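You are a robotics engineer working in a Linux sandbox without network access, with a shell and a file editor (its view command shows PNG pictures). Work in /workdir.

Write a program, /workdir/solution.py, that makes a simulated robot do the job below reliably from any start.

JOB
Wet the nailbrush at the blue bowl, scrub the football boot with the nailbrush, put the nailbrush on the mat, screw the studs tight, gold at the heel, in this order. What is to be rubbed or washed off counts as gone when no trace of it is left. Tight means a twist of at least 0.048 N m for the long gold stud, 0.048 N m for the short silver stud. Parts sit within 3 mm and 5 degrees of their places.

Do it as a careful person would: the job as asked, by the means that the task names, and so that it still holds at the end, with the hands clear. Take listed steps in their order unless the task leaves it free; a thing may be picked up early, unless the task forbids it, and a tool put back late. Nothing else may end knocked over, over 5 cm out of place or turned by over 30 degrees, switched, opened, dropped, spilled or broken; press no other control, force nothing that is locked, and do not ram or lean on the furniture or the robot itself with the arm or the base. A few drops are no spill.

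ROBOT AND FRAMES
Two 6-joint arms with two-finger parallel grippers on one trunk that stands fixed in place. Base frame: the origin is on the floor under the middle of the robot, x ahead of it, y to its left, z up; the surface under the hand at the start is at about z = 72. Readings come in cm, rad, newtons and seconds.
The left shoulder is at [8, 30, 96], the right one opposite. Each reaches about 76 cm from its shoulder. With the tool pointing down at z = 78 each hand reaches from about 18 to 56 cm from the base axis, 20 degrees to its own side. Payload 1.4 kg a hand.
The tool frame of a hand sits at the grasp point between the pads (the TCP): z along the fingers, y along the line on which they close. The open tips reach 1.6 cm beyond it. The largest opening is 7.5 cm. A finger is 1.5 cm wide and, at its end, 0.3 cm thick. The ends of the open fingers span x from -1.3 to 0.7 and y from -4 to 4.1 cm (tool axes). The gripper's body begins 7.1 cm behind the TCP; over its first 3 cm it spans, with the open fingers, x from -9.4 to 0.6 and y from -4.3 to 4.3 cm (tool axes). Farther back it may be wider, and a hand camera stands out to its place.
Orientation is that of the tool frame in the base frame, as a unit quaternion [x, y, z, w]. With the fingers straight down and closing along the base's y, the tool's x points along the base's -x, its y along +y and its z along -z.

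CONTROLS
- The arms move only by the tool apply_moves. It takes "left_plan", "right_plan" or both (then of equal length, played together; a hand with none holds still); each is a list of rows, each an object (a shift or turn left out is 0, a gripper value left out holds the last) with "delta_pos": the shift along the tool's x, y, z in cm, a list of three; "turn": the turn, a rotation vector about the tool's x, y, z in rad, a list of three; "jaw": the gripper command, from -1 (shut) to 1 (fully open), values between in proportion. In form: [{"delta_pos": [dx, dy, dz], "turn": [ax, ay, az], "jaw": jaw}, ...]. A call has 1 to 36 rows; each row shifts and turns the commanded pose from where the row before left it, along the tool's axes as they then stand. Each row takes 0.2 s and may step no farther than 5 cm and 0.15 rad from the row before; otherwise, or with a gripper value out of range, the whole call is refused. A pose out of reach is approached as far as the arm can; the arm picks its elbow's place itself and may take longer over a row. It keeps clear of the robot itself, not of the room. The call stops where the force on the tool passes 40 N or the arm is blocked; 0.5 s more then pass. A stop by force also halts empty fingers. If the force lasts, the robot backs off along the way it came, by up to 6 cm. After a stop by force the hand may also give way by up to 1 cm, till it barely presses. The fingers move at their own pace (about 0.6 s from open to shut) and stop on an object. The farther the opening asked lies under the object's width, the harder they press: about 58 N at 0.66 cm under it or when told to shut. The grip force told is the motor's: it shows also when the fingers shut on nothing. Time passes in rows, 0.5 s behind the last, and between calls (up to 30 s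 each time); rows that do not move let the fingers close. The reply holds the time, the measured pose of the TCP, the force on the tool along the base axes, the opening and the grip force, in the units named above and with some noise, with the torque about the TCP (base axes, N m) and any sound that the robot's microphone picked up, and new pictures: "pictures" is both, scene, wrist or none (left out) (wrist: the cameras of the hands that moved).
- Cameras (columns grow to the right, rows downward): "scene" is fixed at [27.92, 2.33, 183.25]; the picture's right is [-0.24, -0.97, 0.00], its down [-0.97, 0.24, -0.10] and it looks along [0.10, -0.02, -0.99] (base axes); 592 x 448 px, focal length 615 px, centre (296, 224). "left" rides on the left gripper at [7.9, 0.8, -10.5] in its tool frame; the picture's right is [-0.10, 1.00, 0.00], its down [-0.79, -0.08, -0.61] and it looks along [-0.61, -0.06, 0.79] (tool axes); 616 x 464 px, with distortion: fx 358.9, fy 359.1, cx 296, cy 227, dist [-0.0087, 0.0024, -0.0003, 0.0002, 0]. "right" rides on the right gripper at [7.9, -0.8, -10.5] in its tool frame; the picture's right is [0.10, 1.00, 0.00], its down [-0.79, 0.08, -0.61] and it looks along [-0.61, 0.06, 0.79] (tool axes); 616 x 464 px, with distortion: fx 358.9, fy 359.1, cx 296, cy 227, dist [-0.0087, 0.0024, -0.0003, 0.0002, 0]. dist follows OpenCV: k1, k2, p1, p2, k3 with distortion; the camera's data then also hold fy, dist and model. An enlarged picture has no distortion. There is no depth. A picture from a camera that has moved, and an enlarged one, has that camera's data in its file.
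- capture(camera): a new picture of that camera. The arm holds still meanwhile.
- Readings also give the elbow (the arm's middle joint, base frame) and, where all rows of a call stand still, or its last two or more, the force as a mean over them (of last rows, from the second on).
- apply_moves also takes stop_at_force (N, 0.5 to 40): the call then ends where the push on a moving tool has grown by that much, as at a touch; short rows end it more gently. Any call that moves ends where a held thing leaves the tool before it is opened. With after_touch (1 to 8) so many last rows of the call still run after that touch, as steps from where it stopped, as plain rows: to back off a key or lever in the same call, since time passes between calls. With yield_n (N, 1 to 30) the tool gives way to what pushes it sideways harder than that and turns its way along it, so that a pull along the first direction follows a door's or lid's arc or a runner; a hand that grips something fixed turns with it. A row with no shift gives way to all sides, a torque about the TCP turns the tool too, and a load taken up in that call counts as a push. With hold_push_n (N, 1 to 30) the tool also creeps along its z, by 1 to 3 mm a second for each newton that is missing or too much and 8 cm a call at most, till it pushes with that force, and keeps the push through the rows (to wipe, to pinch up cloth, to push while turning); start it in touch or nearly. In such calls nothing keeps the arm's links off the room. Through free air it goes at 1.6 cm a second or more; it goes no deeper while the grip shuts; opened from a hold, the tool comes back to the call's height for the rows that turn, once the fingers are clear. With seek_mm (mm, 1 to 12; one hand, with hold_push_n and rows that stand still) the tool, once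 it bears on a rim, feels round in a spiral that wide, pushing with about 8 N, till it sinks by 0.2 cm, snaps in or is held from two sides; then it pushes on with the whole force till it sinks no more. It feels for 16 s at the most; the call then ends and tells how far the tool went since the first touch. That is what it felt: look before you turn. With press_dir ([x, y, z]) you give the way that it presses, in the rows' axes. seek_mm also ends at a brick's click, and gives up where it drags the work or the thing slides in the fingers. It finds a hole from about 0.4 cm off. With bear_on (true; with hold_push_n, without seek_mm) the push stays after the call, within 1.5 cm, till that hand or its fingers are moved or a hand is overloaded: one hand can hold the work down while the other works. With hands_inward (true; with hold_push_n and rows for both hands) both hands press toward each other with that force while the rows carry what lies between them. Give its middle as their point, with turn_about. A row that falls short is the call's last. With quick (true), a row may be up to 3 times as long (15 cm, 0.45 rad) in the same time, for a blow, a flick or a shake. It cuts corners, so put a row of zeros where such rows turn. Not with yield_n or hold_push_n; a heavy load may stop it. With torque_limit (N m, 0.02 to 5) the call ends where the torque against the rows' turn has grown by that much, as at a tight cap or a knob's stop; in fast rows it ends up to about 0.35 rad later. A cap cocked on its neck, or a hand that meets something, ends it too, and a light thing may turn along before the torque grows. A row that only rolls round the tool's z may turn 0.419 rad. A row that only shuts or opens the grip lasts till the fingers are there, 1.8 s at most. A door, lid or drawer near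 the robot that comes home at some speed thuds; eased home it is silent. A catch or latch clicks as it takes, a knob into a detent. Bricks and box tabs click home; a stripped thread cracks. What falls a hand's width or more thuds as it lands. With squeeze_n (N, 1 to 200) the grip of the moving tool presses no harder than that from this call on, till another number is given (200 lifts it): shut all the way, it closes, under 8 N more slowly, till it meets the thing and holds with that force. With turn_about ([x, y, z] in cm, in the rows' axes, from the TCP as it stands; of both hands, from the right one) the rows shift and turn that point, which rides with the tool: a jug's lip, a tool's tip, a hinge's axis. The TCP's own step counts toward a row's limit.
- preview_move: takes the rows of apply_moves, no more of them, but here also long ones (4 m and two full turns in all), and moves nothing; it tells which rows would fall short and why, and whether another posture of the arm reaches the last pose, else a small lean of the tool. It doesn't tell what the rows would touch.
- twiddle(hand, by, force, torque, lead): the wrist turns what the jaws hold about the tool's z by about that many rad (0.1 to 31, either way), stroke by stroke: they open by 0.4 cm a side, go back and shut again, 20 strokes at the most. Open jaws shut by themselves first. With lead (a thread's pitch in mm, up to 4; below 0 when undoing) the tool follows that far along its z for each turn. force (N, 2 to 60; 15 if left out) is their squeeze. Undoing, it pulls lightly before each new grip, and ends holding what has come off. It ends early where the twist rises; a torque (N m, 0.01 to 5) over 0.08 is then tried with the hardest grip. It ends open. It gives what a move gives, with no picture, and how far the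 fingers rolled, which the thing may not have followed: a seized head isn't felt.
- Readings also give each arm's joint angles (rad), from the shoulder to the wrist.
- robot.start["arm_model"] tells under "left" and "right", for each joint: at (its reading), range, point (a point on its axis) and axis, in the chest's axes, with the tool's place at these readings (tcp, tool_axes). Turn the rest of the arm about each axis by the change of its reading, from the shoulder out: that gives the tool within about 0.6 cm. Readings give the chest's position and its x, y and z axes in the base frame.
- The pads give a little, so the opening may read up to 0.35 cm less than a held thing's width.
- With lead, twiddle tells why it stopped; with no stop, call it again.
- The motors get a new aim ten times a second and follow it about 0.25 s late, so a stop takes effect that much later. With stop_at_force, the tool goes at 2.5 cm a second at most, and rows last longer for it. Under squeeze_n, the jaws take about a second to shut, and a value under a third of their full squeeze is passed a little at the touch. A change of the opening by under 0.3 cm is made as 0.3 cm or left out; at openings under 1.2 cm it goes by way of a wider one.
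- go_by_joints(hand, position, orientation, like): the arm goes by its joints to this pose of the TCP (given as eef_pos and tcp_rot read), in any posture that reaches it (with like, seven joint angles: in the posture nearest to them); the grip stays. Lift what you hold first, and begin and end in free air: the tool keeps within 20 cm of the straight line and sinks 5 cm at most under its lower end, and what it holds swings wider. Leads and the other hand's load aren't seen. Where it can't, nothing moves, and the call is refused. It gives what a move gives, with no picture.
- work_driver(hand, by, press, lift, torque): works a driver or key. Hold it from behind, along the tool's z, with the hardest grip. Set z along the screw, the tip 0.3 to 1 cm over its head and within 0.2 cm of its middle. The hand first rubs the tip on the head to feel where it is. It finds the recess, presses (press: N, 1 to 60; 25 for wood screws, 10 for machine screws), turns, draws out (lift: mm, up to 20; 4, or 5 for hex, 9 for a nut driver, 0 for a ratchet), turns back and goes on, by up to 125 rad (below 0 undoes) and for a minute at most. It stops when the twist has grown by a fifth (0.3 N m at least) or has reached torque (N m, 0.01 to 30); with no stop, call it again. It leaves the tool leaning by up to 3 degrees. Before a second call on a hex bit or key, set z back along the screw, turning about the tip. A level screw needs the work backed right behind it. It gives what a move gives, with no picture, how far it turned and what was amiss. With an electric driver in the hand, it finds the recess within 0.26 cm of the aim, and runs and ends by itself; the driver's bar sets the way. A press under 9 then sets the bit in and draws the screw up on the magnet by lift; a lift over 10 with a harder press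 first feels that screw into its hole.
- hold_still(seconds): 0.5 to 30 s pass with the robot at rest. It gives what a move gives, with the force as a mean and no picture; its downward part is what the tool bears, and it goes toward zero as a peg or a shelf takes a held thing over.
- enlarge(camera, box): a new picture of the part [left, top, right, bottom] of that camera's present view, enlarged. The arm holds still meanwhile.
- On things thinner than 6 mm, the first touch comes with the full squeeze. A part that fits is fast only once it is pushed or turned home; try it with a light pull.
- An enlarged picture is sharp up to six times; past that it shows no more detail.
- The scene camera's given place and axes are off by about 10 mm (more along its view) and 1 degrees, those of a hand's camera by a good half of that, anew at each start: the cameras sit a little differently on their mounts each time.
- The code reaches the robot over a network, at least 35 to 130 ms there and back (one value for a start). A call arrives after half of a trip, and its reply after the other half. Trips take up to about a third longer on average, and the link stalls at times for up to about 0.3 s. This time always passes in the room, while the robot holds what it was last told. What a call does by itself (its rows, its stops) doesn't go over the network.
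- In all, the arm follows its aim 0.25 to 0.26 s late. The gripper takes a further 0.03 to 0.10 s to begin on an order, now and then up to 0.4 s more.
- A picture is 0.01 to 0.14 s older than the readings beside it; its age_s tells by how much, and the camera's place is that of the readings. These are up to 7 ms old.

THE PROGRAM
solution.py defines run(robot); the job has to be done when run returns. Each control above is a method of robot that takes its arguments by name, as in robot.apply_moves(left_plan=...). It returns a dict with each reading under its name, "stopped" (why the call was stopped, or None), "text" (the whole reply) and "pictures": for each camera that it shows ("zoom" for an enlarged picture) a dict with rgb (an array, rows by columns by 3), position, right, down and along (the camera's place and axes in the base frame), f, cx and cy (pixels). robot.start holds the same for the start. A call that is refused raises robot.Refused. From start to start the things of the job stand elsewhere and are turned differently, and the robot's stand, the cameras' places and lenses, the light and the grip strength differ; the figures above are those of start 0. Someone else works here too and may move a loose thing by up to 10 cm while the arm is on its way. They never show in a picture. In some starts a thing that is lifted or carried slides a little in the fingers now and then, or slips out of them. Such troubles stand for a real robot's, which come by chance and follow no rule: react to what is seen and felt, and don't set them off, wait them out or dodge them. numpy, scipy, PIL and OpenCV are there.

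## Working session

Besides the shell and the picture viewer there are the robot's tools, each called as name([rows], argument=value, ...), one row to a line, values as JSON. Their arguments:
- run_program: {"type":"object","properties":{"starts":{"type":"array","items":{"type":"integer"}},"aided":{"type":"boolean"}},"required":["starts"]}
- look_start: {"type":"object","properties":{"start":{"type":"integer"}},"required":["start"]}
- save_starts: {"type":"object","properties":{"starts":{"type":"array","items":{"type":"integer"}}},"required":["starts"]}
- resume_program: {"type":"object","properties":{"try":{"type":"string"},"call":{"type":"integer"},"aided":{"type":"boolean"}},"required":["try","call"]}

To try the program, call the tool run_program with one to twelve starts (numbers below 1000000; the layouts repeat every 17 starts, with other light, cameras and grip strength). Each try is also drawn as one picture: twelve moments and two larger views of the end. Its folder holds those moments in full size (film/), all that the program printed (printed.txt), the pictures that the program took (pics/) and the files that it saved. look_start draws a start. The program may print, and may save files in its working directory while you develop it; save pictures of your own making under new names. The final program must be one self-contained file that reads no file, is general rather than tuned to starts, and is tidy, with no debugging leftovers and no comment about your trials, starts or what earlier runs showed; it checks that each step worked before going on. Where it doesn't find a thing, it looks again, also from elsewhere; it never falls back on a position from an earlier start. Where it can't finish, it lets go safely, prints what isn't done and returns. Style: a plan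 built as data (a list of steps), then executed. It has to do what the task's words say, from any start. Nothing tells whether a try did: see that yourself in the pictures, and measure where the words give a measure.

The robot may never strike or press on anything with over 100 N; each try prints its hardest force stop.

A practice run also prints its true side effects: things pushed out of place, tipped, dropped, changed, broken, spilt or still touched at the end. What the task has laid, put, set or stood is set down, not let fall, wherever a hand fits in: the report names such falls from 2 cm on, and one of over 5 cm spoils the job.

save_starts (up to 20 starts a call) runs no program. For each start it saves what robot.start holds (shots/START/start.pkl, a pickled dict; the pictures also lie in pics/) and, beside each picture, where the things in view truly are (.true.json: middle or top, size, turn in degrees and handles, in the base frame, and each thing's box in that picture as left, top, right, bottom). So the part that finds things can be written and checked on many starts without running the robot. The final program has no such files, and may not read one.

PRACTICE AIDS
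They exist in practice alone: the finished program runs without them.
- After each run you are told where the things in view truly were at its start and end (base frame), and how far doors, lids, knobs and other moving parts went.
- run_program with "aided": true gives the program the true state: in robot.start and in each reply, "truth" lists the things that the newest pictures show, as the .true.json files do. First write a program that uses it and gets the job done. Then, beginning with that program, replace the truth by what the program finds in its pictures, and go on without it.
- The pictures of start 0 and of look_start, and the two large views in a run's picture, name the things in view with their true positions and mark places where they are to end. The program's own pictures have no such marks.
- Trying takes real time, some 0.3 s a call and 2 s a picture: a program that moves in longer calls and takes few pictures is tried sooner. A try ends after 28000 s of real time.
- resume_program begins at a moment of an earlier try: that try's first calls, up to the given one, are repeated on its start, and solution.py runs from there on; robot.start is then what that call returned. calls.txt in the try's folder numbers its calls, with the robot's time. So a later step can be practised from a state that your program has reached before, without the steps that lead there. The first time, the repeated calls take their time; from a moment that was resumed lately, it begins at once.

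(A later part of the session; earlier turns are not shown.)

```bash
cd /workdir; cat src/p8_fit.py
```

```text
# ---------------------------------------------------------------- finding the studs

KINDS = ("gold", "gold", "silver", "silver", "silver", "silver")      # by socket
NEAR_AREA, WIDE_AREA = ((-25, -22), (1, 24)), ((-26, -42), (14, 27))
SOLE_AREA = (-5, -13), (5, 13)
SEEN = 0.26                               # least score of a stud's outline


def blobs(view, boot, area, height, grain=0.15):
    """Places on a level sheet that differ in colour from all that lies round them, each with its contrast."""
    x, y = (np.arange(low - 2.5, high + 2.5, grain) for low, high in zip(*area))
    points = boot.world(np.stack(np.meshgrid(x, y, [height], indexing="ij"), -1)[:, :, 0])
    known = view.shows(points.reshape(-1, 3)).reshape(points.shape[:2]) & (np.linalg.norm(points - view.p, axis=2) < 45)
    red, green, blue = np.moveaxis(np.log(view.colours(points, grain) + 10), -1, 0)
    look = cv2.GaussianBlur(np.dstack([red - green, 0.6 * (blue - green), 0.12 * green]), (0, 0), 0.7)
    look[~ndimage.binary_erosion(known, iterations=2)] = np.nan
    shifts = np.round(ring(0, 1.75 / grain, 16)[:, :2]).astype(int)
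    gaps = np.sort([np.linalg.norm(look - np.roll(look, shift, (0, 1)), axis=2) for shift in shifts], axis=0)
    odd = ndimage.gaussian_filter(ndimage.median_filter(np.where(np.isfinite(gaps[8]), gaps[0], 0), 7), 2)
    peaks = (odd == ndimage.maximum_filter(odd, int(3 / grain))) & (odd > 0.055)
    return list(zip(odd[peaks], points[peaks]))


def kind_at(view, place):
    patch = np.stack(np.meshgrid(*[np.linspace(-0.45, 0.45, 12)] * 2), -1) @ view.R[:, :2].T
    _, green, blue = view.colours(place + patch, 0.05).T + 5
    return "gold" if np.median(blue / green) < 0.55 else "silver"


def best_match(sketch, guesses, span, keep):
    """The stud that fits a picture best, of some guesses that may be up to `span` cm off."""
    rough = [refine(stud, [sketch], (0.15, 0.1, 0.1, 0.06), (0.7, 0.12)) for stud in recognise(sketch, guesses, span, keep)]
    rough = sorted(rough, key=lambda stud: -stud.score)[:3]
    return max((search(stud, [sketch], tilts=np.array([-7, 0, 7]) * DEG) for stud in rough), key=lambda stud: stud.score)


def turned(stud, angle):
    return stud.placed(stud.p, stud.R @ spin(UP, angle))


def named_like(stud, model):
    """The same stud with its corners numbered as in a model."""
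    return turned(stud, np.round(heading(model.R[:, 0] @ stud.R) / (60 * DEG)) * 60 * DEG)


# ---------------------------------------------------------------- handling a stud

WASHER_TOP = 0.07                         # above the sole
PITCH = 0.08
GRIP = np.array([0.22, 0.0, 1.32])        # where a leaning hand takes the hexagon, tool frame
ROUND_STUD = 3.1                          # opening that clears the hexagon's corners
# Ways to take a stud, for open and for narrow places: opening, least gap, and grip points with their drawbacks.
TAKES = [(ROUND_STUD, 0.1, [(GRIP, 0.0), ((-0.15, 0, 1.35), 0.1)]),
         (2.55, -0.1, [(GRIP, 0.6), ((-0.15, 0, 1.35), 0.7), ((-0.5, 0, 1.35), 0.9), ((0.3, 0, 1.48), 1.0), ((-0.3, 0, 1.48), 1.1)])]
STROKE = 122 * DEG
UNFIT = 5.0                               # drawback of a grip that cannot start the thread


def hand_heading(R):
    return heading(R[..., 1]) - np.pi / 2


def hand_lean(held):
    """Lean of a hand that holds a stud upright."""
    return np.arctan2(-held.axis[..., 0], -held.axis[..., 2])


def holding_axes(held, yaw, tilt=0.0):
    """Tool axes at a heading that hold a stud with its cone tilted forward by an angle."""
    sideways = unit(np.array([0, 1.0, 0]) - held.axis * held.axis[1])
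    return spin(UP, yaw) @ spin((0, 1, 0), tilt) @ np.array([np.cross(sideways, held.axis), sideways, held.axis])


def upright(held, tip, yaw):
    """Tool pose at a heading that holds a stud upright with its pin's end at a point."""
    R = holding_axes(held, yaw)
    return tip - R @ held.tip, R


def leaning(point, yaw, lean, grip=GRIP):
    R = attitude(yaw, lean)
    return point - R @ grip, R


def stud_grips(stud, points):
    """Tool poses that take a stud's hexagon between nearly level jaws, each with its drawback."""
    leans = [attitude(0, lean) for lean in np.arange(-35, 51, 5) * DEG]
    for k, across in enumerate(level(np.arange(12) * 30 * DEG) @ stud.R.T):
        if abs(across[2]) < 0.35:
            forward = unit(np.cross(across, UP))
            axes = np.array([forward, across, np.cross(forward, across)]).T
            for R, (point, drawback) in itertools.product(axes @ leans, points):
                yield (stud.middle - R @ point, R), drawback + 0.5 * (k % 2 == 0)


def arc(pose_at, start, end, step=0.135):
    return [pose_at(yaw) for yaw in np.linspace(start, end, 2 + int(abs(end - start) / step))[1:]]


class Fitter(Washer):
    """Finds the studs, starts them in their sockets and screws them tight, all with the left hand."""

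    def __init__(self, robot):
        super().__init__(robot)
        self.screwed, self.seats = {}, {}

    # -- looking

    def close_up(self, place, width, skip=None):
        view = self.left.zoom(place, width)
        view.solids += self.scene.solids(skip)
        return Sketch(view, place)

    def examine(self, place, known=None, span=1.0):
        """The stud near a place in a new close picture, however it lies."""
        sketch = self.close_up(place, 5 + 2 * span, known)
        kind = known.kind if known else kind_at(sketch.view, place)
        found = [best_match(sketch, [stud.placed(stud.p - stud.middle + place, stud.R) for stud in resting_poses(kind)], span, 12)]
        if known:
            found.append(best_match(sketch, [known], span, 1))
        return max(found, key=lambda stud: stud.score)

    def watch(self, stud, span=0.5, turns=(0,)):
        """A stud that lies about as believed, in a new close picture; and that picture."""
        sketch = self.close_up(stud.middle, 4.5 + span, stud)
        guesses = [turned(stud, angle * DEG) for angle in turns]
        seen = max(best_match(sketch, guesses, span, 3), search(stud, [sketch], (-0.1, 0, 0.1)), key=lambda s: s.score)
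        return named_like(seen, stud), sketch

    def rest(self, stud):
        """Put a seen stud down on what lies under it."""
        boot, bottom = self.scene.boot, stud.hull()[:, 2].min()
        floors = self.scene.ground(ring(stud.middle, 0.6))
        if stud.tilt < 10 * DEG and np.linalg.norm((boot.holes - stud.p)[:, :2], axis=1).min() < 0.6:
            floors = np.array([0, -PIN]) + boot.holes[0, 2]
        stud.p = stud.p + (floors[abs(floors - bottom).argmin()] - bottom) * UP
        return stud

    def survey(self):
        """Find all studs that are not screwed in, first where they belong and then all over the table."""
        arm, scene, boot, used = self.left, self.scene, self.scene.boot, []
        scene.studs, scene.searched = list(self.screwed.values()), False
        self.park(self.right)
        arm.set_opening(FULL_OPENING)
        for (left, near), (right, far) in (NEAR_AREA, SOLE_AREA, NEAR_AREA, WIDE_AREA):
            points = boot.world(list(itertools.product(np.arange(left, right, 3), np.arange(near, far, 3), [0])))
            points[:, 2] = 1 + scene.ground(points - (right - left > 12) * 5 * UP)
            for _ in range(5):
                if len(points) and len(scene.studs) < len(KINDS):
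                    points = points[~self.visit(arm, points, (24, 30), used, 0.75)]
                    self.note_studs(arm.look())
        scene.searched = True

    def note_studs(self, view):
        scene = self.scene
        view.solids += scene.solids()
        found = blobs(view, scene.boot, WIDE_AREA, BOARD + 0.9) + blobs(view, scene.boot, SOLE_AREA, 0.9)
        for _, place in sorted(found, key=lambda blob: -blob[0])[:8]:
            if all(np.linalg.norm(np.cross(known.middle - view.p, unit(place - view.p))) > 1.4 for known in scene.studs):
                stud = self.examine(place)
                if stud.score > SEEN and sum(known.kind == stud.kind for known in scene.studs) < KINDS.count(stud.kind):
                    scene.studs.append(self.rest(stud))
                    for socket, seat in self.seats.items():
                        if stud.tilt < 8 * DEG and np.linalg.norm((stud.p - seat)[:2]) < 0.5 and stud.p[2] > seat[2] - 1:
                            self.screwed.setdefault(socket, stud)

    # -- plans

    def swing(self, point, pose_at, skip=()):
        """The range of headings round a point, a stroke wide at the most, through which the hand turns freely."""
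        arm, straight = self.left, heading(point - self.left.base)
        yaws = straight + np.arange(-99, 100, 3) * DEG
        free = self.scene.room(arm, [pose_at(yaw) for yaw in yaws], ROUND_STUD, skip) > 0.02
        labels, count = ndimage.label(free)
        if not count:
            return straight, straight
        low, high = yaws[labels == np.bincount(labels)[1:].argmax() + 1][[0, -1]]
        half = min(STROKE, high - low) / 2
        middle = np.clip(straight, low + half, high - half)
        return middle - half, middle + half

    def above(self, pose, height):
        """A pose higher up, and drawn back as far as the arm's reach asks."""
        arm = self.left
        poses = [(pose[0] + height * (UP - back * level(hand_heading(pose[1]))), pose[1]) for back in (0, 0.3, 0.6, 1.0)]
        return poses[np.minimum(arm.chain.margin(arm.joints(*stack(poses))), 0.04).argmax()]

    def start_drawback(self, socket, held):
        """How badly a grip on a stud serves for starting it in a socket."""
        lean, (x, _, z) = hand_lean(held), held.middle
        if not (24 * DEG < lean < 54 * DEG and abs(held.axis[1]) < 0.3 and -0.65 < x < 0.5 and z < 1.58):
            return UNFIT + abs(wrap(lean - 42 * DEG))
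        key = socket, len(self.scene.studs), round(lean / DEG / 2), tuple(np.round([x, z, held.axis[1]], 1))
            seat = self.scene.boot.sockets[socket]
            self.known[key] = np.ptp(self.swing(seat, lambda yaw: upright(held, seat, yaw)))
        return 3 * (STROKE - self.known[key]) + 3 * abs(lean - 43 * DEG) if self.known[key] > 64 * DEG else UNFIT + 0.3

    def best_take(self, stud, socket):
        """The least drawback at which a stud can be taken, and the pose and opening for it."""
        arm, best = self.left, (np.inf, None, None)
        for opening, gap, points in TAKES:
            poses, drawbacks = zip(*stud_grips(stud, points))
            places, axes = stack(poses)
            room, free = np.full(len(poses), np.inf), np.arange(len(poses))
            for up in (0, 1.2, 2.6):
                if len(free):
                    room[free] = np.minimum(room[free], self.scene.room(arm, [raised(poses[i], up) for i in free], opening, (stud,)))
                    free = free[room[free] > gap]
            eyes = places + axes @ arm.mount[0]
            blind = np.mean([np.any([hidden(eyes, stud.middle + up * UP, solid) for solid in self.scene.solids(stud)], 0)
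                             for up in (-0.3, 0.1, 0.5)], 0)
            for i in free:
                drawback = drawbacks[i] + 2 * blind[i] + 0.25 / (room[i] + 0.15) + self.start_drawback(socket, stud.seen_from(poses[i]))
                drawback += 0.3 * wrap(hand_heading(axes[i]) - heading(stud.p - arm.base)) ** 2
                best = min(best, (drawback, poses[i], opening), key=lambda b: b[0])
            if best[0] < 10:
                break
        return best

    def best_lay(self, socket):
        """Where and how to put the held stud down so that it can be taken better."""
        arm, scene, options = self.left, self.scene, []
        held, cone = arm.held, 109 if arm.held.kind == "gold" else 120
        for tilt, turn in itertools.product((0, 40, -40, 90, -90, cone, -cone), np.arange(-90, 91, 30) * DEG):
            for place in scene.boot.world(list(itertools.product((-21.5, -16, -8.5), range(-18, 19, 6), [BOARD]))):
                stud = held.carried((np.zeros(3), holding_axes(held, heading(place - arm.base) + turn, tilt * DEG)))
                stud.p = stud.p + (place - stud.middle) * [1, 1, 0] + (scene.ground(place) - stud.hull()[:, 2].min()) * UP
                if all(np.linalg.norm(other.p - stud.p) > 4.5 for other in scene.studs):
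                    options.append((stud, abs(tilt) / 40 + 0.3 * (scene.ground(place) == scene.table)))
        studs, drawbacks = zip(*options)
        room = np.min([scene.room(arm, [raised(held.holder(stud), up) for stud in studs], ROUND_STUD) for up in (0, 2.6)], 0)
        drawbacks = np.where(room > 0.05, drawbacks + 0.1 / (abs(room) + 0.05), np.inf)
        tried = [i for i in np.argsort(drawbacks + 0.01 * np.sin(np.arange(len(studs))))[:30] if room[i] > 0.05]
        if not tried:
            raise Trouble("there is no place to put the stud down")
        return studs[min(tried, key=lambda i: 0.3 * drawbacks[i] + self.best_take(studs[i], socket)[0])]

    # -- handling

    def feel_stud(self, span=0.8):
        """Make sure that the stud is still in the hand and see how it sits there; the picture."""
        arm = self.left
        if arm.opening < 0.25:
            arm.held, self.scene.searched = None, False
            raise Trouble("the stud left the hand")
        seen, sketch = self.watch(arm.load(), span)
        if seen.score < 0.4:
            held = arm.held
            turns = [from_vector(np.array(v) * DEG) for v in itertools.product((-20, 0, 20), (-40, -20, 0, 20, 40), (-20, 0, 20))]
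            guesses = [held.placed(held.middle - R @ held.R @ held.CENTRE, R @ held.R).carried(arm.pose()) for R in turns]
            seen = max(seen, best_match(sketch, guesses, 1.0, 10), key=lambda stud: stud.score)
        if seen.score > SEEN:
            arm.held = seen.seen_from(arm.pose())
        return sketch

    def take_stud(self, stud, grip, opening):
        arm, scene = self.left, self.scene
        arm.set_opening(opening)
        scene.travel(arm, raised(grip, 2.6))
        arm.resync()
        arm.relax()
        wanted, seen = stud.seen_from(grip), named_like(self.examine(stud.middle, stud, 1.2), stud)
        if seen.score < SEEN:
            scene.searched = False
            raise Trouble("the stud is not where it was")
        same = np.linalg.norm(seen.middle - stud.middle) < 1.0 and np.linalg.norm(to_vector(seen.R @ stud.R.T)) < 10 * DEG
        stud.p, stud.R = seen.p, seen.R
        if not same:
            return self.rest(stud)
        arm.line(raised(wanted.holder(stud), 0.2), step=0.7)
        for attempt in range(6):
            arm.settle(wanted.holder(stud), wanted.middle, (0.12, 0.025, 0.12), arm.pose()[1], tries=3)
            arm.relax()
            seen = self.watch(stud)[0]
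            if seen.score < SEEN or np.linalg.norm(to_vector(seen.R @ stud.R.T)) > 14 * DEG:
                if attempt:
                    arm.rise(2.6)
                    return self.rest(stud)
                continue
            stud.p, stud.R = seen.p, seen.R
            miss = stud.seen_from(arm.pose()).middle - wanted.middle
            if abs(miss[1]) < 0.035 + 0.01 * attempt and np.linalg.norm(miss) < 0.16:
                break
        scene.studs.remove(stud)
        arm.held = stud.seen_from(arm.pose())
        arm.set_opening(0, rest=9, squeeze_n=6)
        arm.set_opening(0, rest=3, squeeze_n=40)
        arm.rise(3, step=0.8)

    def lay_stud(self, place):
        arm = self.left
        self.scene.travel(arm, raised(arm.held.holder(place), 2.6))
        self.feel_stud()
        pose = named_like(arm.held.carried(arm.pose()), place).seen_from(arm.pose()).holder(place)
        arm.line(raised(pose, 0.5), step=0.7)
        arm.line(raised(pose, -0.25), step=0.15, rest=2)
        arm.relax()
        self.scene.studs.append(self.rest(arm.load()))
        arm.held = None
        arm.set_opening(ROUND_STUD, rest=6)
        arm.rise(2.6, step=0.7)

    def fetch(self, socket):
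        """Get a stud of the right kind into the hand in a grip that can start it, by way of other grips if need be."""
        arm, scene = self.left, self.scene
        for _ in range(12):
            if arm.held:
                self.feel_stud()
                if self.start_drawback(socket, arm.held) < UNFIT:
                    return
                self.lay_stud(self.best_lay(socket))
            if not scene.searched:
                self.survey()
            if socket in self.screwed:
                return
            takes = [(*self.best_take(stud, socket), stud) for stud in scene.studs
                     if stud.kind == KINDS[socket] and stud not in self.screwed.values()]
            _, grip, opening, stud = min(takes, key=lambda take: take[0] - 20 * (take[3].p[2] > scene.boot.p[2]), default=[None] * 4)
            if grip is None:
                scene.searched = False
                raise Trouble(f"no {KINDS[socket]} stud can be taken")
            self.take_stud(stud, grip, opening)
        raise Trouble("the stud cannot be brought upright")

    # -- screwing

    def find_seat(self, socket, sketch, near):
        """The middle of a socket's washer in a picture, and how well it was seen."""
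        washer = search(Rings(near, WASHER), [sketch], np.linspace(-0.3, 0.3, 7), loose=(0.6, 0.003), reach=0.07)
        return washer.p, washer.score

    def start_thread(self, socket):
        """Set the held stud on a socket and turn it till a light pull shows that the thread has caught."""
        arm, scene = self.left, self.scene
        seat = scene.boot.sockets[socket] + WASHER_TOP * UP
        low, high = self.swing(seat, lambda yaw: upright(arm.held, seat, yaw))
        scene.travel(arm, self.above(upright(arm.held, seat, high), 4))
        arm.resync()
        arm.relax()
        self.feel_stud()
        found, score = self.find_seat(socket, self.close_up(seat, 3.5), seat)
        if score < 0.25:
            raise Trouble("the socket was not made out")
        self.seats[socket] = seat = found
        for offset in (0, 0, 0.14, -0.14, 0.28, -0.28):
            if self.start_drawback(socket, arm.held) >= UNFIT:
                raise Trouble("the stud has slid in the fingers")
            arm.line(upright(arm.held, seat + 0.35 * UP, high), step=0.7)
            for attempt in range(5):
                arm.relax()
                sketch = self.feel_stud(0.4)
                sketch.view.solids.append(arm.load().solid())
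                (found, score), side = self.find_seat(socket, sketch, seat), unit(np.cross(seat - sketch.view.p, UP))
                if score > 0.25 and abs((found - seat) @ side) < 0.3:
                    seat = seat + 0.8 * side * ((found - seat) @ side)
                aim = seat + offset * np.cross(UP, side)
                if np.linalg.norm((arm.load().tip - aim)[:2]) < 0.06 + 0.01 * attempt:
                    break
                arm.settle(upright(arm.held, aim + 0.28 * UP, high), arm.held.tip, (0.04, 0.04, 0.15), tries=4)
            arm.follow([upright(arm.held, aim - depth * UP, high) for depth in (-0.05, 0.1, 0.25, 0.4, 0.4)]
                       + arc(lambda yaw: upright(arm.held, aim - 0.35 * UP, yaw), high, low, 0.1))
            arm.follow([upright(arm.held, aim + up * UP, low) for up in (0.1, 0.3, 0.5, 0.7)], rest=2)
            self.feel_stud()
            if arm.load().tip[2] < seat[2] + 0.12:
                self.screwed[socket] = stud = arm.load()
                scene.studs.append(stud)
                arm.relax()
                arm.held = None
                arm.set_opening(ROUND_STUD, rest=3)
                return arm.rise(2.6, step=0.7)
            arm.follow(arc(lambda yaw: upright(arm.held, seat + 0.9 * UP, yaw), low, high))
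        arm.rise(3)
        raise Trouble("the thread did not catch")

    def follow_stud(self, socket, span=0.5):
        """See how far a started stud has come, and how it is turned."""
        stud = self.screwed[socket]
        stud.R = spin(UP, heading(stud.R[:, 0]))
        seen = self.watch(stud, span, (0, -20, 20))[0]
        if seen.score < SEEN or seen.tilt > 8 * DEG or np.linalg.norm(seen.p - stud.p) > span + 0.4:
            return False
        stud.p, stud.R = seen.p, spin(UP, heading(seen.R[:, 0]))
        return True

    def run_down(self, socket):
        """Turn a started stud stroke by stroke till it stands so fast that it forces the jaws apart."""
        arm, stud, seat = self.left, self.screwed[socket], self.seats[socket]
        swings = [(lean, *self.swing(seat, lambda yaw: leaning(seat + 0.6 * UP, yaw, lean), (stud,)))
                  for lean in np.array([50, 45, 40, 35, 53]) * DEG]
        lean, low, high = max(swings, key=lambda s: round(s[2] - s[1], 1))
        if high - low < 62 * DEG:
            raise Trouble("the hand has no room to turn the stud")

        def at(yaw, up=0.0):
            return leaning(np.r_[stud.p[:2], max(stud.middle[2], seat[2] + 0.6) + up], yaw, lean)

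        def start():
            return high - (high + 2 * DEG - heading(stud.R[:, 0])) % (60 * DEG) + 2 * DEG

        def take(look):
            arm.follow(arc(lambda yaw: at(yaw, 0.2), low + wrap(hand_heading(arm.pose()[1]) - low), start()), rest=int(look))
            if look and self.follow_stud(socket):
                arm.follow(arc(lambda yaw: at(yaw, 0.1), low + wrap(hand_heading(arm.pose()[1]) - low), start()), rest=0)
            arm.follow([at(start())] * 7, rest=0, jaws=[arm.jaw] + [-1.0] * 6, squeeze_n=25)
            return arm.opening

        def turn(end, step, **options):
            try:
                arm.follow(arc(at, start(), end, step), **options)
                return arm.opening
            finally:
                stud.R = spin(UP, hand_heading(arm.pose()[1]))
                arm.jaw = 2 * ROUND_STUD / FULL_OPENING - 1
                arm.relax(2)

        for turns in (6.5, 2, 2, 6.5, 2, 2):
            self.scene.travel(arm, self.above(at(start()), 2.6))
            arm.resync()
            if not self.follow_stud(socket, 0.9):
                arm.line(self.above(at(low + 10 * DEG), 2.6))
                if not self.follow_stud(socket, 0.9):
                    del self.screwed[socket]
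                    self.scene.searched = False
                    raise Trouble("the stud does not stand in its socket")
            arm.line(self.above(at(start()), 2.6))
            arm.line(at(start(), 0.2), step=0.7)
            if stud.p[2] < seat[2] + 0.25:
                shut = take(True)
                if turn(start() - 27 * DEG, 0.05, rest=2) > shut + 0.1 and shut > FLATS - 0.2:
                    return arm.rise(3, step=0.7)
            try:
                for stroke in range(round(turns * 360 / (60 * (np.degrees(high - low) // 60)))):
                    shut = take(stroke % 4 == 0 or abs(shut - FLATS + 0.08) > 0.08)
                    stud.p = stud.p - PITCH * (start() - low) / (2 * np.pi) * UP
                    turn(low, 0.135, torque_limit=0.15)
            except Stopped:
                pass
            arm.back_off()
        raise Trouble("the stud does not get tight")

    def screw_in(self, socket):
        if socket not in self.screwed:
            self.fetch(socket)
        if socket not in self.screwed:
            self.start_thread(socket)
        self.run_down(socket)
```

```bash
cd /workdir; cat src/p1_core.py src/p2_arm.py
```

```text
import copy
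import heapq
import itertools

import cv2
import numpy as np
from scipy import ndimage
from scipy.linalg import block_diag
from scipy.optimize import least_squares
from scipy.spatial.transform import Rotation

UP = np.array([0.0, 0.0, 1.0])
DEG = np.pi / 180


class Trouble(Exception):
    """A step could not be done."""


class Stopped(Trouble):
    """The robot ended a move early."""


# ---------------------------------------------------------------- geometry

def unit(v):
    v = np.asarray(v, float)
    return v / np.linalg.norm(v, axis=-1, keepdims=True)


def wrap(angle, period=2 * np.pi):
    return (angle + period / 2) % period - period / 2


def spin(axis, angle):
    """Rotation matrices about one unit axis, for one angle or an array of them."""
    x, y, z = axis
    k = np.array([[0, -z, y], [z, 0, -x], [-y, x, 0]], float)
    a = np.asarray(angle, float)[..., None, None]
    return np.eye(3) + np.sin(a) * k + (1 - np.cos(a)) * (k @ k)


def from_vector(v):
    return Rotation.from_rotvec(v).as_matrix()


def to_vector(R):
    return Rotation.from_matrix(R).as_rotvec()


def attitude(yaw, lean):
    """Tool axes with a level closing line; lean > 0 points the fingers toward yaw, camera underneath."""
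    return spin(UP, yaw) @ spin((0, -1, 0), lean) @ np.diag([-1.0, 1.0, -1.0])


def heading(v):
    return np.arctan2(v[..., 1], v[..., 0])


def level(yaw):
    yaw = np.asarray(yaw, float)
    return np.stack([np.cos(yaw), np.sin(yaw), 0 * yaw], -1)


def between(a, b, step=4.0, turn=0.13, about=(0, 0, 0)):
    """Poses after a up to b; the tool point `about` goes in a straight line."""
    (p0, R0), (p1, R1) = a, b
    s0, s1 = p0 + R0 @ about, p1 + R1 @ about
    v = to_vector(R0.T @ R1)
    n = max(1, int(np.ceil(max(np.linalg.norm(s1 - s0) / step, np.linalg.norm(v) / turn))))
    t = np.arange(1, n + 1)[:, None] / n
    R = R0 @ from_vector(t * v)
    return list(zip(s0 + t * (s1 - s0) - R @ about, R))


def stack(poses):
    return np.array([p for p, _ in poses]), np.array([R for _, R in poses])


def hidden(points, eye, solid):
    """Which points a convex solid (plane normals, offsets) hides from the eye."""
    normals, offsets = solid
    outside, rate = points @ normals.T - offsets, (eye - points) @ normals.T
    t = -outside / np.where(abs(rate) < 1e-9, 1e-9, rate)
    return np.where(rate < 0, t, 0).max(1).clip(0) < np.where(rate >= 0, t, 1).min(1).clip(None, 1)


def block(pose, low, high):
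    """A box as a convex solid."""
    normals = np.vstack([pose[1].T, -pose[1].T])
    return normals, normals @ pose[0] + np.r_[high, -np.asarray(low)]


# ---------------------------------------------------------------- cameras

class View:
    """A picture with the pose and lens of its camera, and the solids that hide parts of it."""

    def __init__(self, picture, pose=None, solids=()):
        self.rgb, self.solids = picture["rgb"], list(solids)
        self.focal = np.array([picture["f"], picture.get("fy", picture["f"])])
        self.centre = np.array([picture["cx"], picture["cy"]])
        self.dist = np.array(picture.get("dist", np.zeros(5)), float)
        u, _, vt = np.linalg.svd(np.array([picture[k] for k in ("right", "down", "along")], float).T)
        self.p, self.R = pose or (np.array(picture["position"], float), u @ vt)
        self.size = np.array(self.rgb.shape[1::-1])

    def _bend(self, xy):
        r2 = np.minimum((xy ** 2).sum(-1, keepdims=True), 2.0)
        return 1 + self.dist[0] * r2 + self.dist[1] * r2 ** 2

    def pixels(self, points):
        d = (np.asarray(points, float) - self.p) @ self.R
        xy = d[..., :2] / np.maximum(d[..., 2:], 0.1)
        return xy * self._bend(xy) * self.focal + self.centre

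    def slopes(self, pixels):
        xy = (np.asarray(pixels, float) - self.centre) / self.focal
        return xy / self._bend(xy)

    def rays(self, pixels):
        xy = self.slopes(pixels)
        return unit(np.concatenate([xy, np.ones_like(xy[..., :1])], -1)) @ self.R.T

    def on_plane(self, pixels, z):
        d = self.rays(pixels)
        return self.p + d * (z - self.p[2]) / np.minimum(d[..., 2:], -1e-3)

    def inside(self, pixels, border=0):
        return ((pixels >= border) & (pixels <= self.size - 1 - border)).all(-1)

    def shows(self, points, solids=()):
        keep = self.inside(self.pixels(points), 3) & ((points - self.p) @ self.R[:, 2] > 1)
        for solid in (*self.solids, *solids):
            keep[keep] = ~hidden(points[keep], self.p, solid)
        return keep

    def colours(self, points, grain):
        """Colours at a sheet of points that lie `grain` cm apart."""
        blur = np.clip(0.4 * grain * self.focal[0] / np.linalg.norm(points.mean((0, 1)) - self.p), 0.5, 2.5)
        at = self.pixels(points).astype(np.float32)
        return cv2.remap(cv2.GaussianBlur(self.rgb.astype(np.float32), (0, 0), blur), at[..., 0], at[..., 1],
                         cv2.INTER_LINEAR, borderMode=cv2.BORDER_REPLICATE)

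    def scale(self, point):
        """Pixels per cm at a point."""
        return self.focal[0] / ((point - self.p) @ self.R[:, 2])


# ---------------------------------------------------------------- arm kinematics

class Chain:
    """Nominal kinematics: a swivel, three parallel joints and a two-axis wrist."""

    def __init__(self, model, chest):
        self.index = [i for i, (lo, hi) in enumerate(model["range"]) if hi > lo]
        self.home = np.array(model["at"])[self.index]
        self.range = np.array(model["range"])[self.index]
        self.points = np.array(model["point"])[self.index] + chest
        self.axes = unit(np.array(model["axis"])[self.index])
        self.tcp = np.array(model["tcp"]) + chest
        u, _, vt = np.linalg.svd(np.array(model["tool_axes"]).T)
        self.tool = u @ vt
        P, A = self.points, self.axes
        self.wrist = P[4] + A[4] * ((P[5] - P[4]) @ A[4])
        self.out = np.cross(A[1], UP)

    def forward(self, q):
        """TCP, tool axes, joint points and joint axes; q may hold many postures."""
        q = np.asarray(q, float)
        R, t = np.eye(3), np.zeros(3)
        points, axes = [], []
        for i, (point, axis) in enumerate(zip(self.points, self.axes)):
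            place = R @ point + t
            R = R @ spin(axis, q[..., i] - self.home[i])
            t = place - R @ point
            points.append(place + 0 * t)
            axes.append(R @ axis)
        return R @ self.tcp + t, R @ self.tool, np.stack(points, -2), np.stack(axes, -2)

    def jacobian(self, q, about=(0, 0, 0)):
        p, R, points, axes = self.forward(q)
        return np.vstack([np.cross(axes, p + R @ about - points).T, axes.T])

    def inverse(self, p, R):
        """Joint angles with the elbow up; NaN where the pose is out of reach."""
        P, A = self.points, self.axes

        def flat(v):
            return v @ self.out + 1j * v[..., 2]

        def swept(axis, a, b):
            return np.arctan2(np.cross(a, b) @ axis, (a * b).sum(-1) - (a @ axis) * (b @ axis))

        wrist = p + R @ (self.tool.T @ (self.wrist - self.tcp))
        swivel = swept(A[0], self.wrist - P[0], wrist - P[0])
        back = spin(A[0], -swivel)
        rest = back @ R @ self.tool.T
        roll_axis = rest @ A[5]
        side = np.cross(A[4], A[5]) @ A[1]
        yaw = (np.arcsin(np.clip(roll_axis @ A[1], -1, 1)) - np.arcsin(A[5] @ A[1])) * np.sign(side)
        yawed = spin(A[4], yaw)
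        pitch = swept(A[1], yawed @ A[5], roll_axis)
        pitched = spin(A[1], pitch)
        roll = swept(A[5], A[4], np.swapaxes(pitched @ yawed, -1, -2) @ rest @ A[4])
        wrist = (back @ (wrist - P[0])[..., None])[..., 0] + P[0]
        span = flat(wrist - pitched @ (self.wrist - P[3]) - P[1])
        upper, fore = flat(P[2] - P[1]), flat(P[3] - P[2])
        cosine = (abs(span) ** 2 - abs(upper) ** 2 - abs(fore) ** 2) / (2 * abs(upper) * abs(fore))
        fold = np.where(abs(cosine) < 1, np.arccos(np.clip(cosine, -1, 1)), np.nan)
        elbow = fold + np.angle(fore / upper)
        shoulder = np.angle((upper + fore * np.exp(-1j * elbow)) * np.conj(span))
        return self.home + np.stack([swivel, shoulder, elbow, wrap(pitch - shoulder - elbow), yaw, roll], -1)

    def margin(self, q):
        """How far (rad) a posture is from the joints' ends and from the stretched elbow."""
        P = self.points
        straight = self.home[2] - np.arccos(unit(P[2] - P[1]) @ unit(P[3] - P[2]))
        room = np.minimum(q - self.range[:, 0], self.range[:, 1] - q) - [0, 0, 0, 0, 0.15, 0]
        return np.nan_to_num(np.minimum(room.min(-1), (q[..., 2] - straight - 0.3) / 4), nan=-1.0)

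    def shoulder_load(self, q):
        """Rough gravity torque (N m) at the shoulder."""
        _, _, P, A = self.forward(q)
        lever = ((P - P[..., 1:2, :]) * np.cross(A[..., 1:2, :], UP)).sum(-1)
        return 0.098 * (1.1 * lever[..., 2] + 0.5 * lever[..., 3] + 1.4 * lever[..., 5])


# ---------------------------------------------------------------- one soft arm with its camera

TIP = np.array([0.55, 0.0, 1.5])          # fingertip corner that the hand camera sees, tool frame
TIP_HALF = 0.13                           # from the pad to the middle of that corner
FULL_OPENING = 7.5
BACKLASH = np.array([0.17, 0.06, 0.04, 0.04, 0.1, 0.08]) * DEG
STICKING = np.array([2.2, 3.0, 3.0, 3.0, 2.5, 2.5]) * 1e-3
GIVE = 1 / np.array([80, 80, 80, 15, 10, 10])      # rad per N m
# Unknowns of the calibration: joint zeros, foot shift, camera shift, camera turn, sag, backlash.
SPREAD = np.r_[[0.04] * 6, [2.0] * 3, [0.8] * 3, [0.012] * 3, 0.0005, [0.0008] * 6]


def hand_solids(pose, opening):
    """The palm and the fingers as convex solids, for what they hide from a camera."""
    solids = [block(pose, (-9.6, -6, -12), (0.8, 6, -5.0))]
    for side in (-1, 1):
        normals = np.array([[0, -side, 0], [0, side, 0.42], [0, 0, 1], [1, 0, 0.03], [-1, 0, 0.7], [0, 0, -1]])
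        offsets = np.array([0.03 - opening / 2, opening / 2 + 1.1, 1.68, 0.72, 2.1, 5.1])
        normals = normals @ pose[1].T
        solids.append((normals, offsets + normals @ pose[0]))
    return solids


class Arm:
    """Moves the true fingertips through true poses, in spite of friction and wrong joint zeros."""

    def __init__(self, robot, side):
        self.robot, self.side = robot, side
        start = robot.start
        self.chain = Chain(start["arm_model"][side], np.array(start["chest position"]))
        self.base = self.chain.points[0]
        self.error = np.zeros(len(SPREAD))
        self.friction = np.array([[5.0, 2.4, 18.0, 13.0, 11.0, 11.0], [5.0, 2.2, 14.0, 13.0, 11.0, 11.0]]) * 1e-3
        self.sense = np.zeros(6)
        self.sightings = []
        self.tips = self.held = None
        self.jaw, self.astray = 1.0, False
        self.q = self.chain.home
        self._read(start)
        self.aim = self.q.copy()
        view = View(start["pictures"][side])
        p, R = self.chain.forward(self.q)[:2]
        self.mount = R.T @ (view.p - p), R.T @ view.R
        self.lens = view
        self.brightest = np.zeros(view.rgb.shape[:2], np.uint8)

    # -- model

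    def _read(self, reply):
        self.reply = reply
        q = np.array(reply[self.side + "_joint angles"])[self.chain.index]
        J = self.chain.jacobian(q)[:3]
        miss = np.array(reply[self.side + "_eef_pos"]) - self.chain.forward(q)[0]
        q = q + J.T @ np.linalg.solve(J @ J.T + 500 * np.eye(3), miss)
        self.moved, self.q = q - self.q, q
        self.opening = reply[self.side + "_opening"]
        self.force = np.array(reply.get(self.side + "_mean force", reply[self.side + "_contact_force"]))
        return reply

    def _bias(self, q, sense, error):
        bias = error[:6] - (BACKLASH + error[16:]) * sense + 0 * q
        bias[..., 1] += error[15] * (self.chain.shoulder_load(q) - 8)
        return bias

    def pose_at(self, q, sense=0.0, error=None):
        error = self.error if error is None else error
        p, R = self.chain.forward(q + self._bias(q, sense, error))[:2]
        return p + error[6:9], R

    def pose(self):
        return self.pose_at(self.q, self.sense)

    def joints(self, p, R):
        """Motor angles that put the true tool at a pose (backlash aside)."""
        q = self.chain.inverse(p - self.error[6:9], R)
        return q - self._bias(q, 0.0, self.error)

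    def camera(self, pose=None, error=None):
        """Pose of the hand camera for a pose of the tool; in the tool's own frame without one."""
        error = self.error if error is None else error
        p, R = pose or (np.zeros(3), np.eye(3))
        return p + R @ (self.mount[0] + error[9:12]), R @ self.mount[1] @ from_vector(error[12:15])

    def calibrate(self):
        """Fit the arm's and the camera's errors to all landmarks seen so far and to the fingertips."""
        seen = self.sightings[-24:] + self.sightings[:-24][:12]
        q, sense = np.array([s[0] for s in seen]), np.array([s[1] for s in seen])

        def slopes(points, p, R):
            d = (points - p) @ R
            return (d[:, :2] / d[:, 2:]).ravel()

        whiten = []
        for (_, _, points, _, noise), p, R in zip(seen, *self.camera(self.pose_at(q, sense))):
            here = slopes(points, p, R)
            play = [slopes(points, p + d, R) - here for d in 0.035 * np.eye(3)]
            play += [slopes(points, p, from_vector(d) @ R) - here for d in 0.0015 * np.eye(3)]
            spread = np.array(play).T @ np.array(play) + noise ** 2 * np.eye(len(here))
            whiten.append(np.linalg.inv(np.linalg.cholesky(spread)))
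        tips = TIP + np.outer([-1, 1], [0, FULL_OPENING / 2 + TIP_HALF, 0])

        def misfit(x):
            error = x * SPREAD
            cameras = zip(*self.camera(self.pose_at(q, sense, error), error))
            parts = [w @ (slopes(s[2], *c) - s[3].ravel()) for w, s, c in zip(whiten, seen, cameras)]
            if self.tips is not None:
                parts.append((slopes(tips, *self.camera(None, error)) - self.tips.ravel()) / 0.0005)
            return np.concatenate(parts + [x])

        fit = least_squares(misfit, self.error / SPREAD, loss="soft_l1", f_scale=2.5, max_nfev=15)
        self.error = fit.x * SPREAD
        return float(np.sqrt(np.mean(fit.fun ** 2)))

    # -- pictures

    def view(self, picture):
        return View(picture, self.camera(self.pose()), hand_solids(self.pose(), self.opening))

    def solids(self):
        """Boxes round the hand and the links, for what they hide from the scene camera."""
        pose, joints = self.pose(), self.chain.forward(self.q)[2]
        solids = [block(pose, (-9.6, -6, -19), (1, 6, 1.7)), block(pose, (0, -2.5, -14), (10, 2.5, -9))]
        for a, b in zip(joints[1:4], joints[2:5]):
            R = Rotation.align_vectors([unit(b - a)], [UP])[0].as_matrix()
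            solids.append(block((a, R), (-5, -5, -4), (5, 5, np.linalg.norm(b - a) + 4)))
        return solids

    def in_view(self, points):
        """Which points of the tool frame the hand camera shows, with room to spare."""
        self.lens.p, self.lens.R = self.camera()
        rows, columns = np.mgrid[:self.lens.size[1]:8, :self.lens.size[0]:8]
        far = self.lens.p + 30 * self.lens.rays(np.stack([columns.ravel(), rows.ravel()], -1))
        solids = hand_solids((np.zeros(3), np.eye(3)), self.opening) + ([self.held.solid()] if self.held else [])
        free = ndimage.binary_erosion(self.lens.shows(far, solids).reshape(rows.shape), iterations=2)
        at = np.clip(np.round(self.lens.pixels(points) / 8).astype(int), 0, np.array(free.shape[::-1]) - 1)
        return free[at[..., 1], at[..., 0]]

    def look(self):
        view = self.view(self.robot.capture(camera=self.side)["pictures"][self.side])
        if self.opening > FULL_OPENING - 0.1:
            self.brightest = np.maximum(self.brightest, view.rgb.max(2))
        if self.held:
            view.solids.append(self.load().solid())
        return view

    def load(self):
        return self.held.carried(self.pose())

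    def zoom(self, point, width):
        """An enlarged picture about `width` cm wide around a point."""
        self.lens.p, self.lens.R = self.camera(self.pose())
        size = self.lens.size
        half = size / 2 * np.clip(width * self.lens.scale(point) / size[0], 1 / 6, 1.0)
        middle = np.clip(self.lens.pixels(point), half, size - half)
        box = [float(v) for v in np.r_[middle - half, middle + half]]
        return self.view(self.robot.enlarge(camera=self.side, box=box)["pictures"]["zoom"])

    # -- motion

    def _drag(self, q, sense):
        """How far the aim has to lead each joint to keep it moving."""
        drag = np.where(sense < 0, self.friction[0], self.friction[1]) * sense
        drag[..., 1] *= np.maximum(self.chain.shoulder_load(q), 3.0)
        return drag

    def _rows(self, aims, jaws):
        rows, last = [], self.chain.forward(self.aim)[:2]
        for pose, jaw in zip(zip(*self.chain.forward(np.array(aims))[:2]), jaws):
            for p, R in between(last, pose, 4.9, 0.148):
                rows.append({"delta_pos": (last[1].T @ (p - last[0])).tolist(),
                             "turn": to_vector(last[1].T @ R).tolist(), "jaw": float(jaw)})
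                last = p, R
        return rows

    def send(self, aims, jaws=None, **options):
        """Play motor aims, one to a row."""
        jaws = [self.jaw] * len(aims) if jaws is None else jaws
        rows = self._rows(aims, jaws)
        for first in range(0, len(rows), 36):
            reply = self._read(self.robot.apply_moves(**{self.side + "_plan": rows[first:first + 36]}, **options))
            if reply["stopped"]:
                self.aim, self.jaw, self.astray = self.q.copy(), jaws[-1], True
                raise Stopped(reply["stopped"])
        self.aim, self.jaw = np.array(aims[-1]), jaws[-1]
        ahead = (self.aim - self.q) / (0.6 * self._drag(self.q, np.ones(6)))
        self.sense = np.where(abs(self.moved) > 0.001, np.clip(ahead, -1, 1), self.sense)

    def aims(self, path):
        """Motor aims that lead the joints through a row of postures."""
        if not (self.chain.margin(path) > -0.02).all():
            raise Trouble(f"the {self.side} arm cannot reach there")
        lash = BACKLASH + self.error[16:]
        sense, last, aims = self.sense, self.q - lash * self.sense, []
        for q in path:
            sense = np.clip(sense + (q - last) / 0.002, -1, 1)
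            aims.append(q + lash * sense + self._drag(q, sense))
            last = q
        return list(np.clip(aims, self.chain.range[:, 0] + 0.003, self.chain.range[:, 1] - 0.003))

    def follow(self, poses, rest=1, jaws=None, **options):
        aims = self.aims(self.joints(*stack(poses)))
        self.send(aims + aims[-1:] * rest, jaws and list(jaws) + jaws[-1:] * rest, **options)

    def push(self, poses, forces, about):
        """Go through poses while the tool point `about` pushes with a force (N) at each."""
        path = self.joints(*stack(poses))
        give = [GIVE * (force @ self.chain.jacobian(q, about)[:3]) / 100 for q, force in zip(path, forces)]
        self.send(list(np.clip(np.add(self.aims(path), give), *(self.chain.range + [0.003, -0.003]).T)))

    def line(self, pose, step=4.0, turn=0.13, about=(0, 0, 0), **options):
        self.follow(between(self.pose(), pose, step, turn, about), **options)

    def set_opening(self, width, rest=2, **options):
        self.jaw = float(np.clip(2 * width / FULL_OPENING - 1, -1, 1))
        self.send([self.aim] * rest, **options)

    def rise(self, height, step=1.2):
        """Go up, or where the arm cannot, as nearly up as it can."""
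        p, R = self.pose()
        inward = unit((self.base - p) * [1, 1, 0])
        for way in (UP, UP + 0.5 * inward, UP - 0.5 * inward, UP - R[:, 2], UP + inward, UP - inward, 0.5 * UP):
            poses = between((p, R), (p + height * way, R), step)
            if (self.chain.margin(self.joints(*stack(poses))) > -0.02).all():
                return self.follow(poses)

    def resync(self):
        """Make the robot's aim and the one kept here the same again; in free air only."""
        self.aim = np.clip(self.q, self.chain.range[:, 0] + 0.01, self.chain.range[:, 1] - 0.01)
        p, R = self.chain.forward(self.aim)[:2]
        like = np.zeros(7)
        like[self.chain.index] = self.aim
        self._read(self.robot.go_by_joints(hand=self.side, position=p.tolist(), like=like.tolist(),
                                           orientation=Rotation.from_matrix(R).as_quat().tolist()))
        self.astray = False

    def back_off(self):
        """Get free after a stop: a little up, then in step with the robot again."""
        self.rise(3)
        self.resync()

    def nudge(self, miss, about, weight):
        """A small correction by as few joints as will do, since each of them sticks and slips."""
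        A, b = weight @ self.chain.jacobian(self.q, about), weight @ miss
        best = (b @ b * 0.8, np.zeros(6))
        doubt = STICKING + 0.5 * BACKLASH
        for used in itertools.product((False, True), repeat=6):
            used, step = np.array(used), np.zeros(6)
            if used.any():
                B = A[:, used]
                step[used] = np.linalg.solve(B.T @ B + 2 * np.eye(used.sum()), B.T @ b)
                cost = ((A @ step - b) ** 2).sum() + 0.3 * ((B * doubt[used]) ** 2).sum()
                best = min(best, (cost, step), key=lambda c: c[0])
        step = best[1]
        if not step.any():
            return False
        sense = np.where(step != 0, np.sign(step), self.sense)
        lead = self._drag(self.q, sense)
        stuck = (sense * (self.aim - self.q) > 0.6 * abs(lead)) & (abs(self.moved) < 0.0007)
        lead = np.where(stuck, sense * np.maximum(abs(lead), abs(self.aim - self.q)), lead)
        step = step + (BACKLASH + self.error[16:]) * (sense - self.sense)
        self.send([self.q + np.where(step != 0, step + lead, 0.2 * lead)] * 2)
        return True

    def relax(self, rest=1, **options):
        """Take the lead off the joints, so that they do not creep on."""
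        self.send([self.q + 0.2 * self._drag(self.q, self.sense)] * rest, **options)

    def settle(self, pose, about=(0, 0, 0), within=(0.1, 0.1, 0.1), axes=np.eye(3), tries=6):
        """Bring the tool point `about` to its place in a pose, within tolerances along the given axes."""
        weight = np.zeros((6, 6))
        weight[:3, :3], weight[3:, 3:] = (axes * (0.1 / np.array(within))).T, np.diag([2.5, 2.5, 2.0])
        for attempt in range(tries + 1):
            p, R = self.pose()
            miss = np.r_[pose[0] - p + (pose[1] - R) @ about, to_vector(pose[1] @ R.T)]
            if abs(weight @ miss).max() < 0.1:
                return True
            if attempt == tries or not self.nudge(miss, about, weight):
                return False
```

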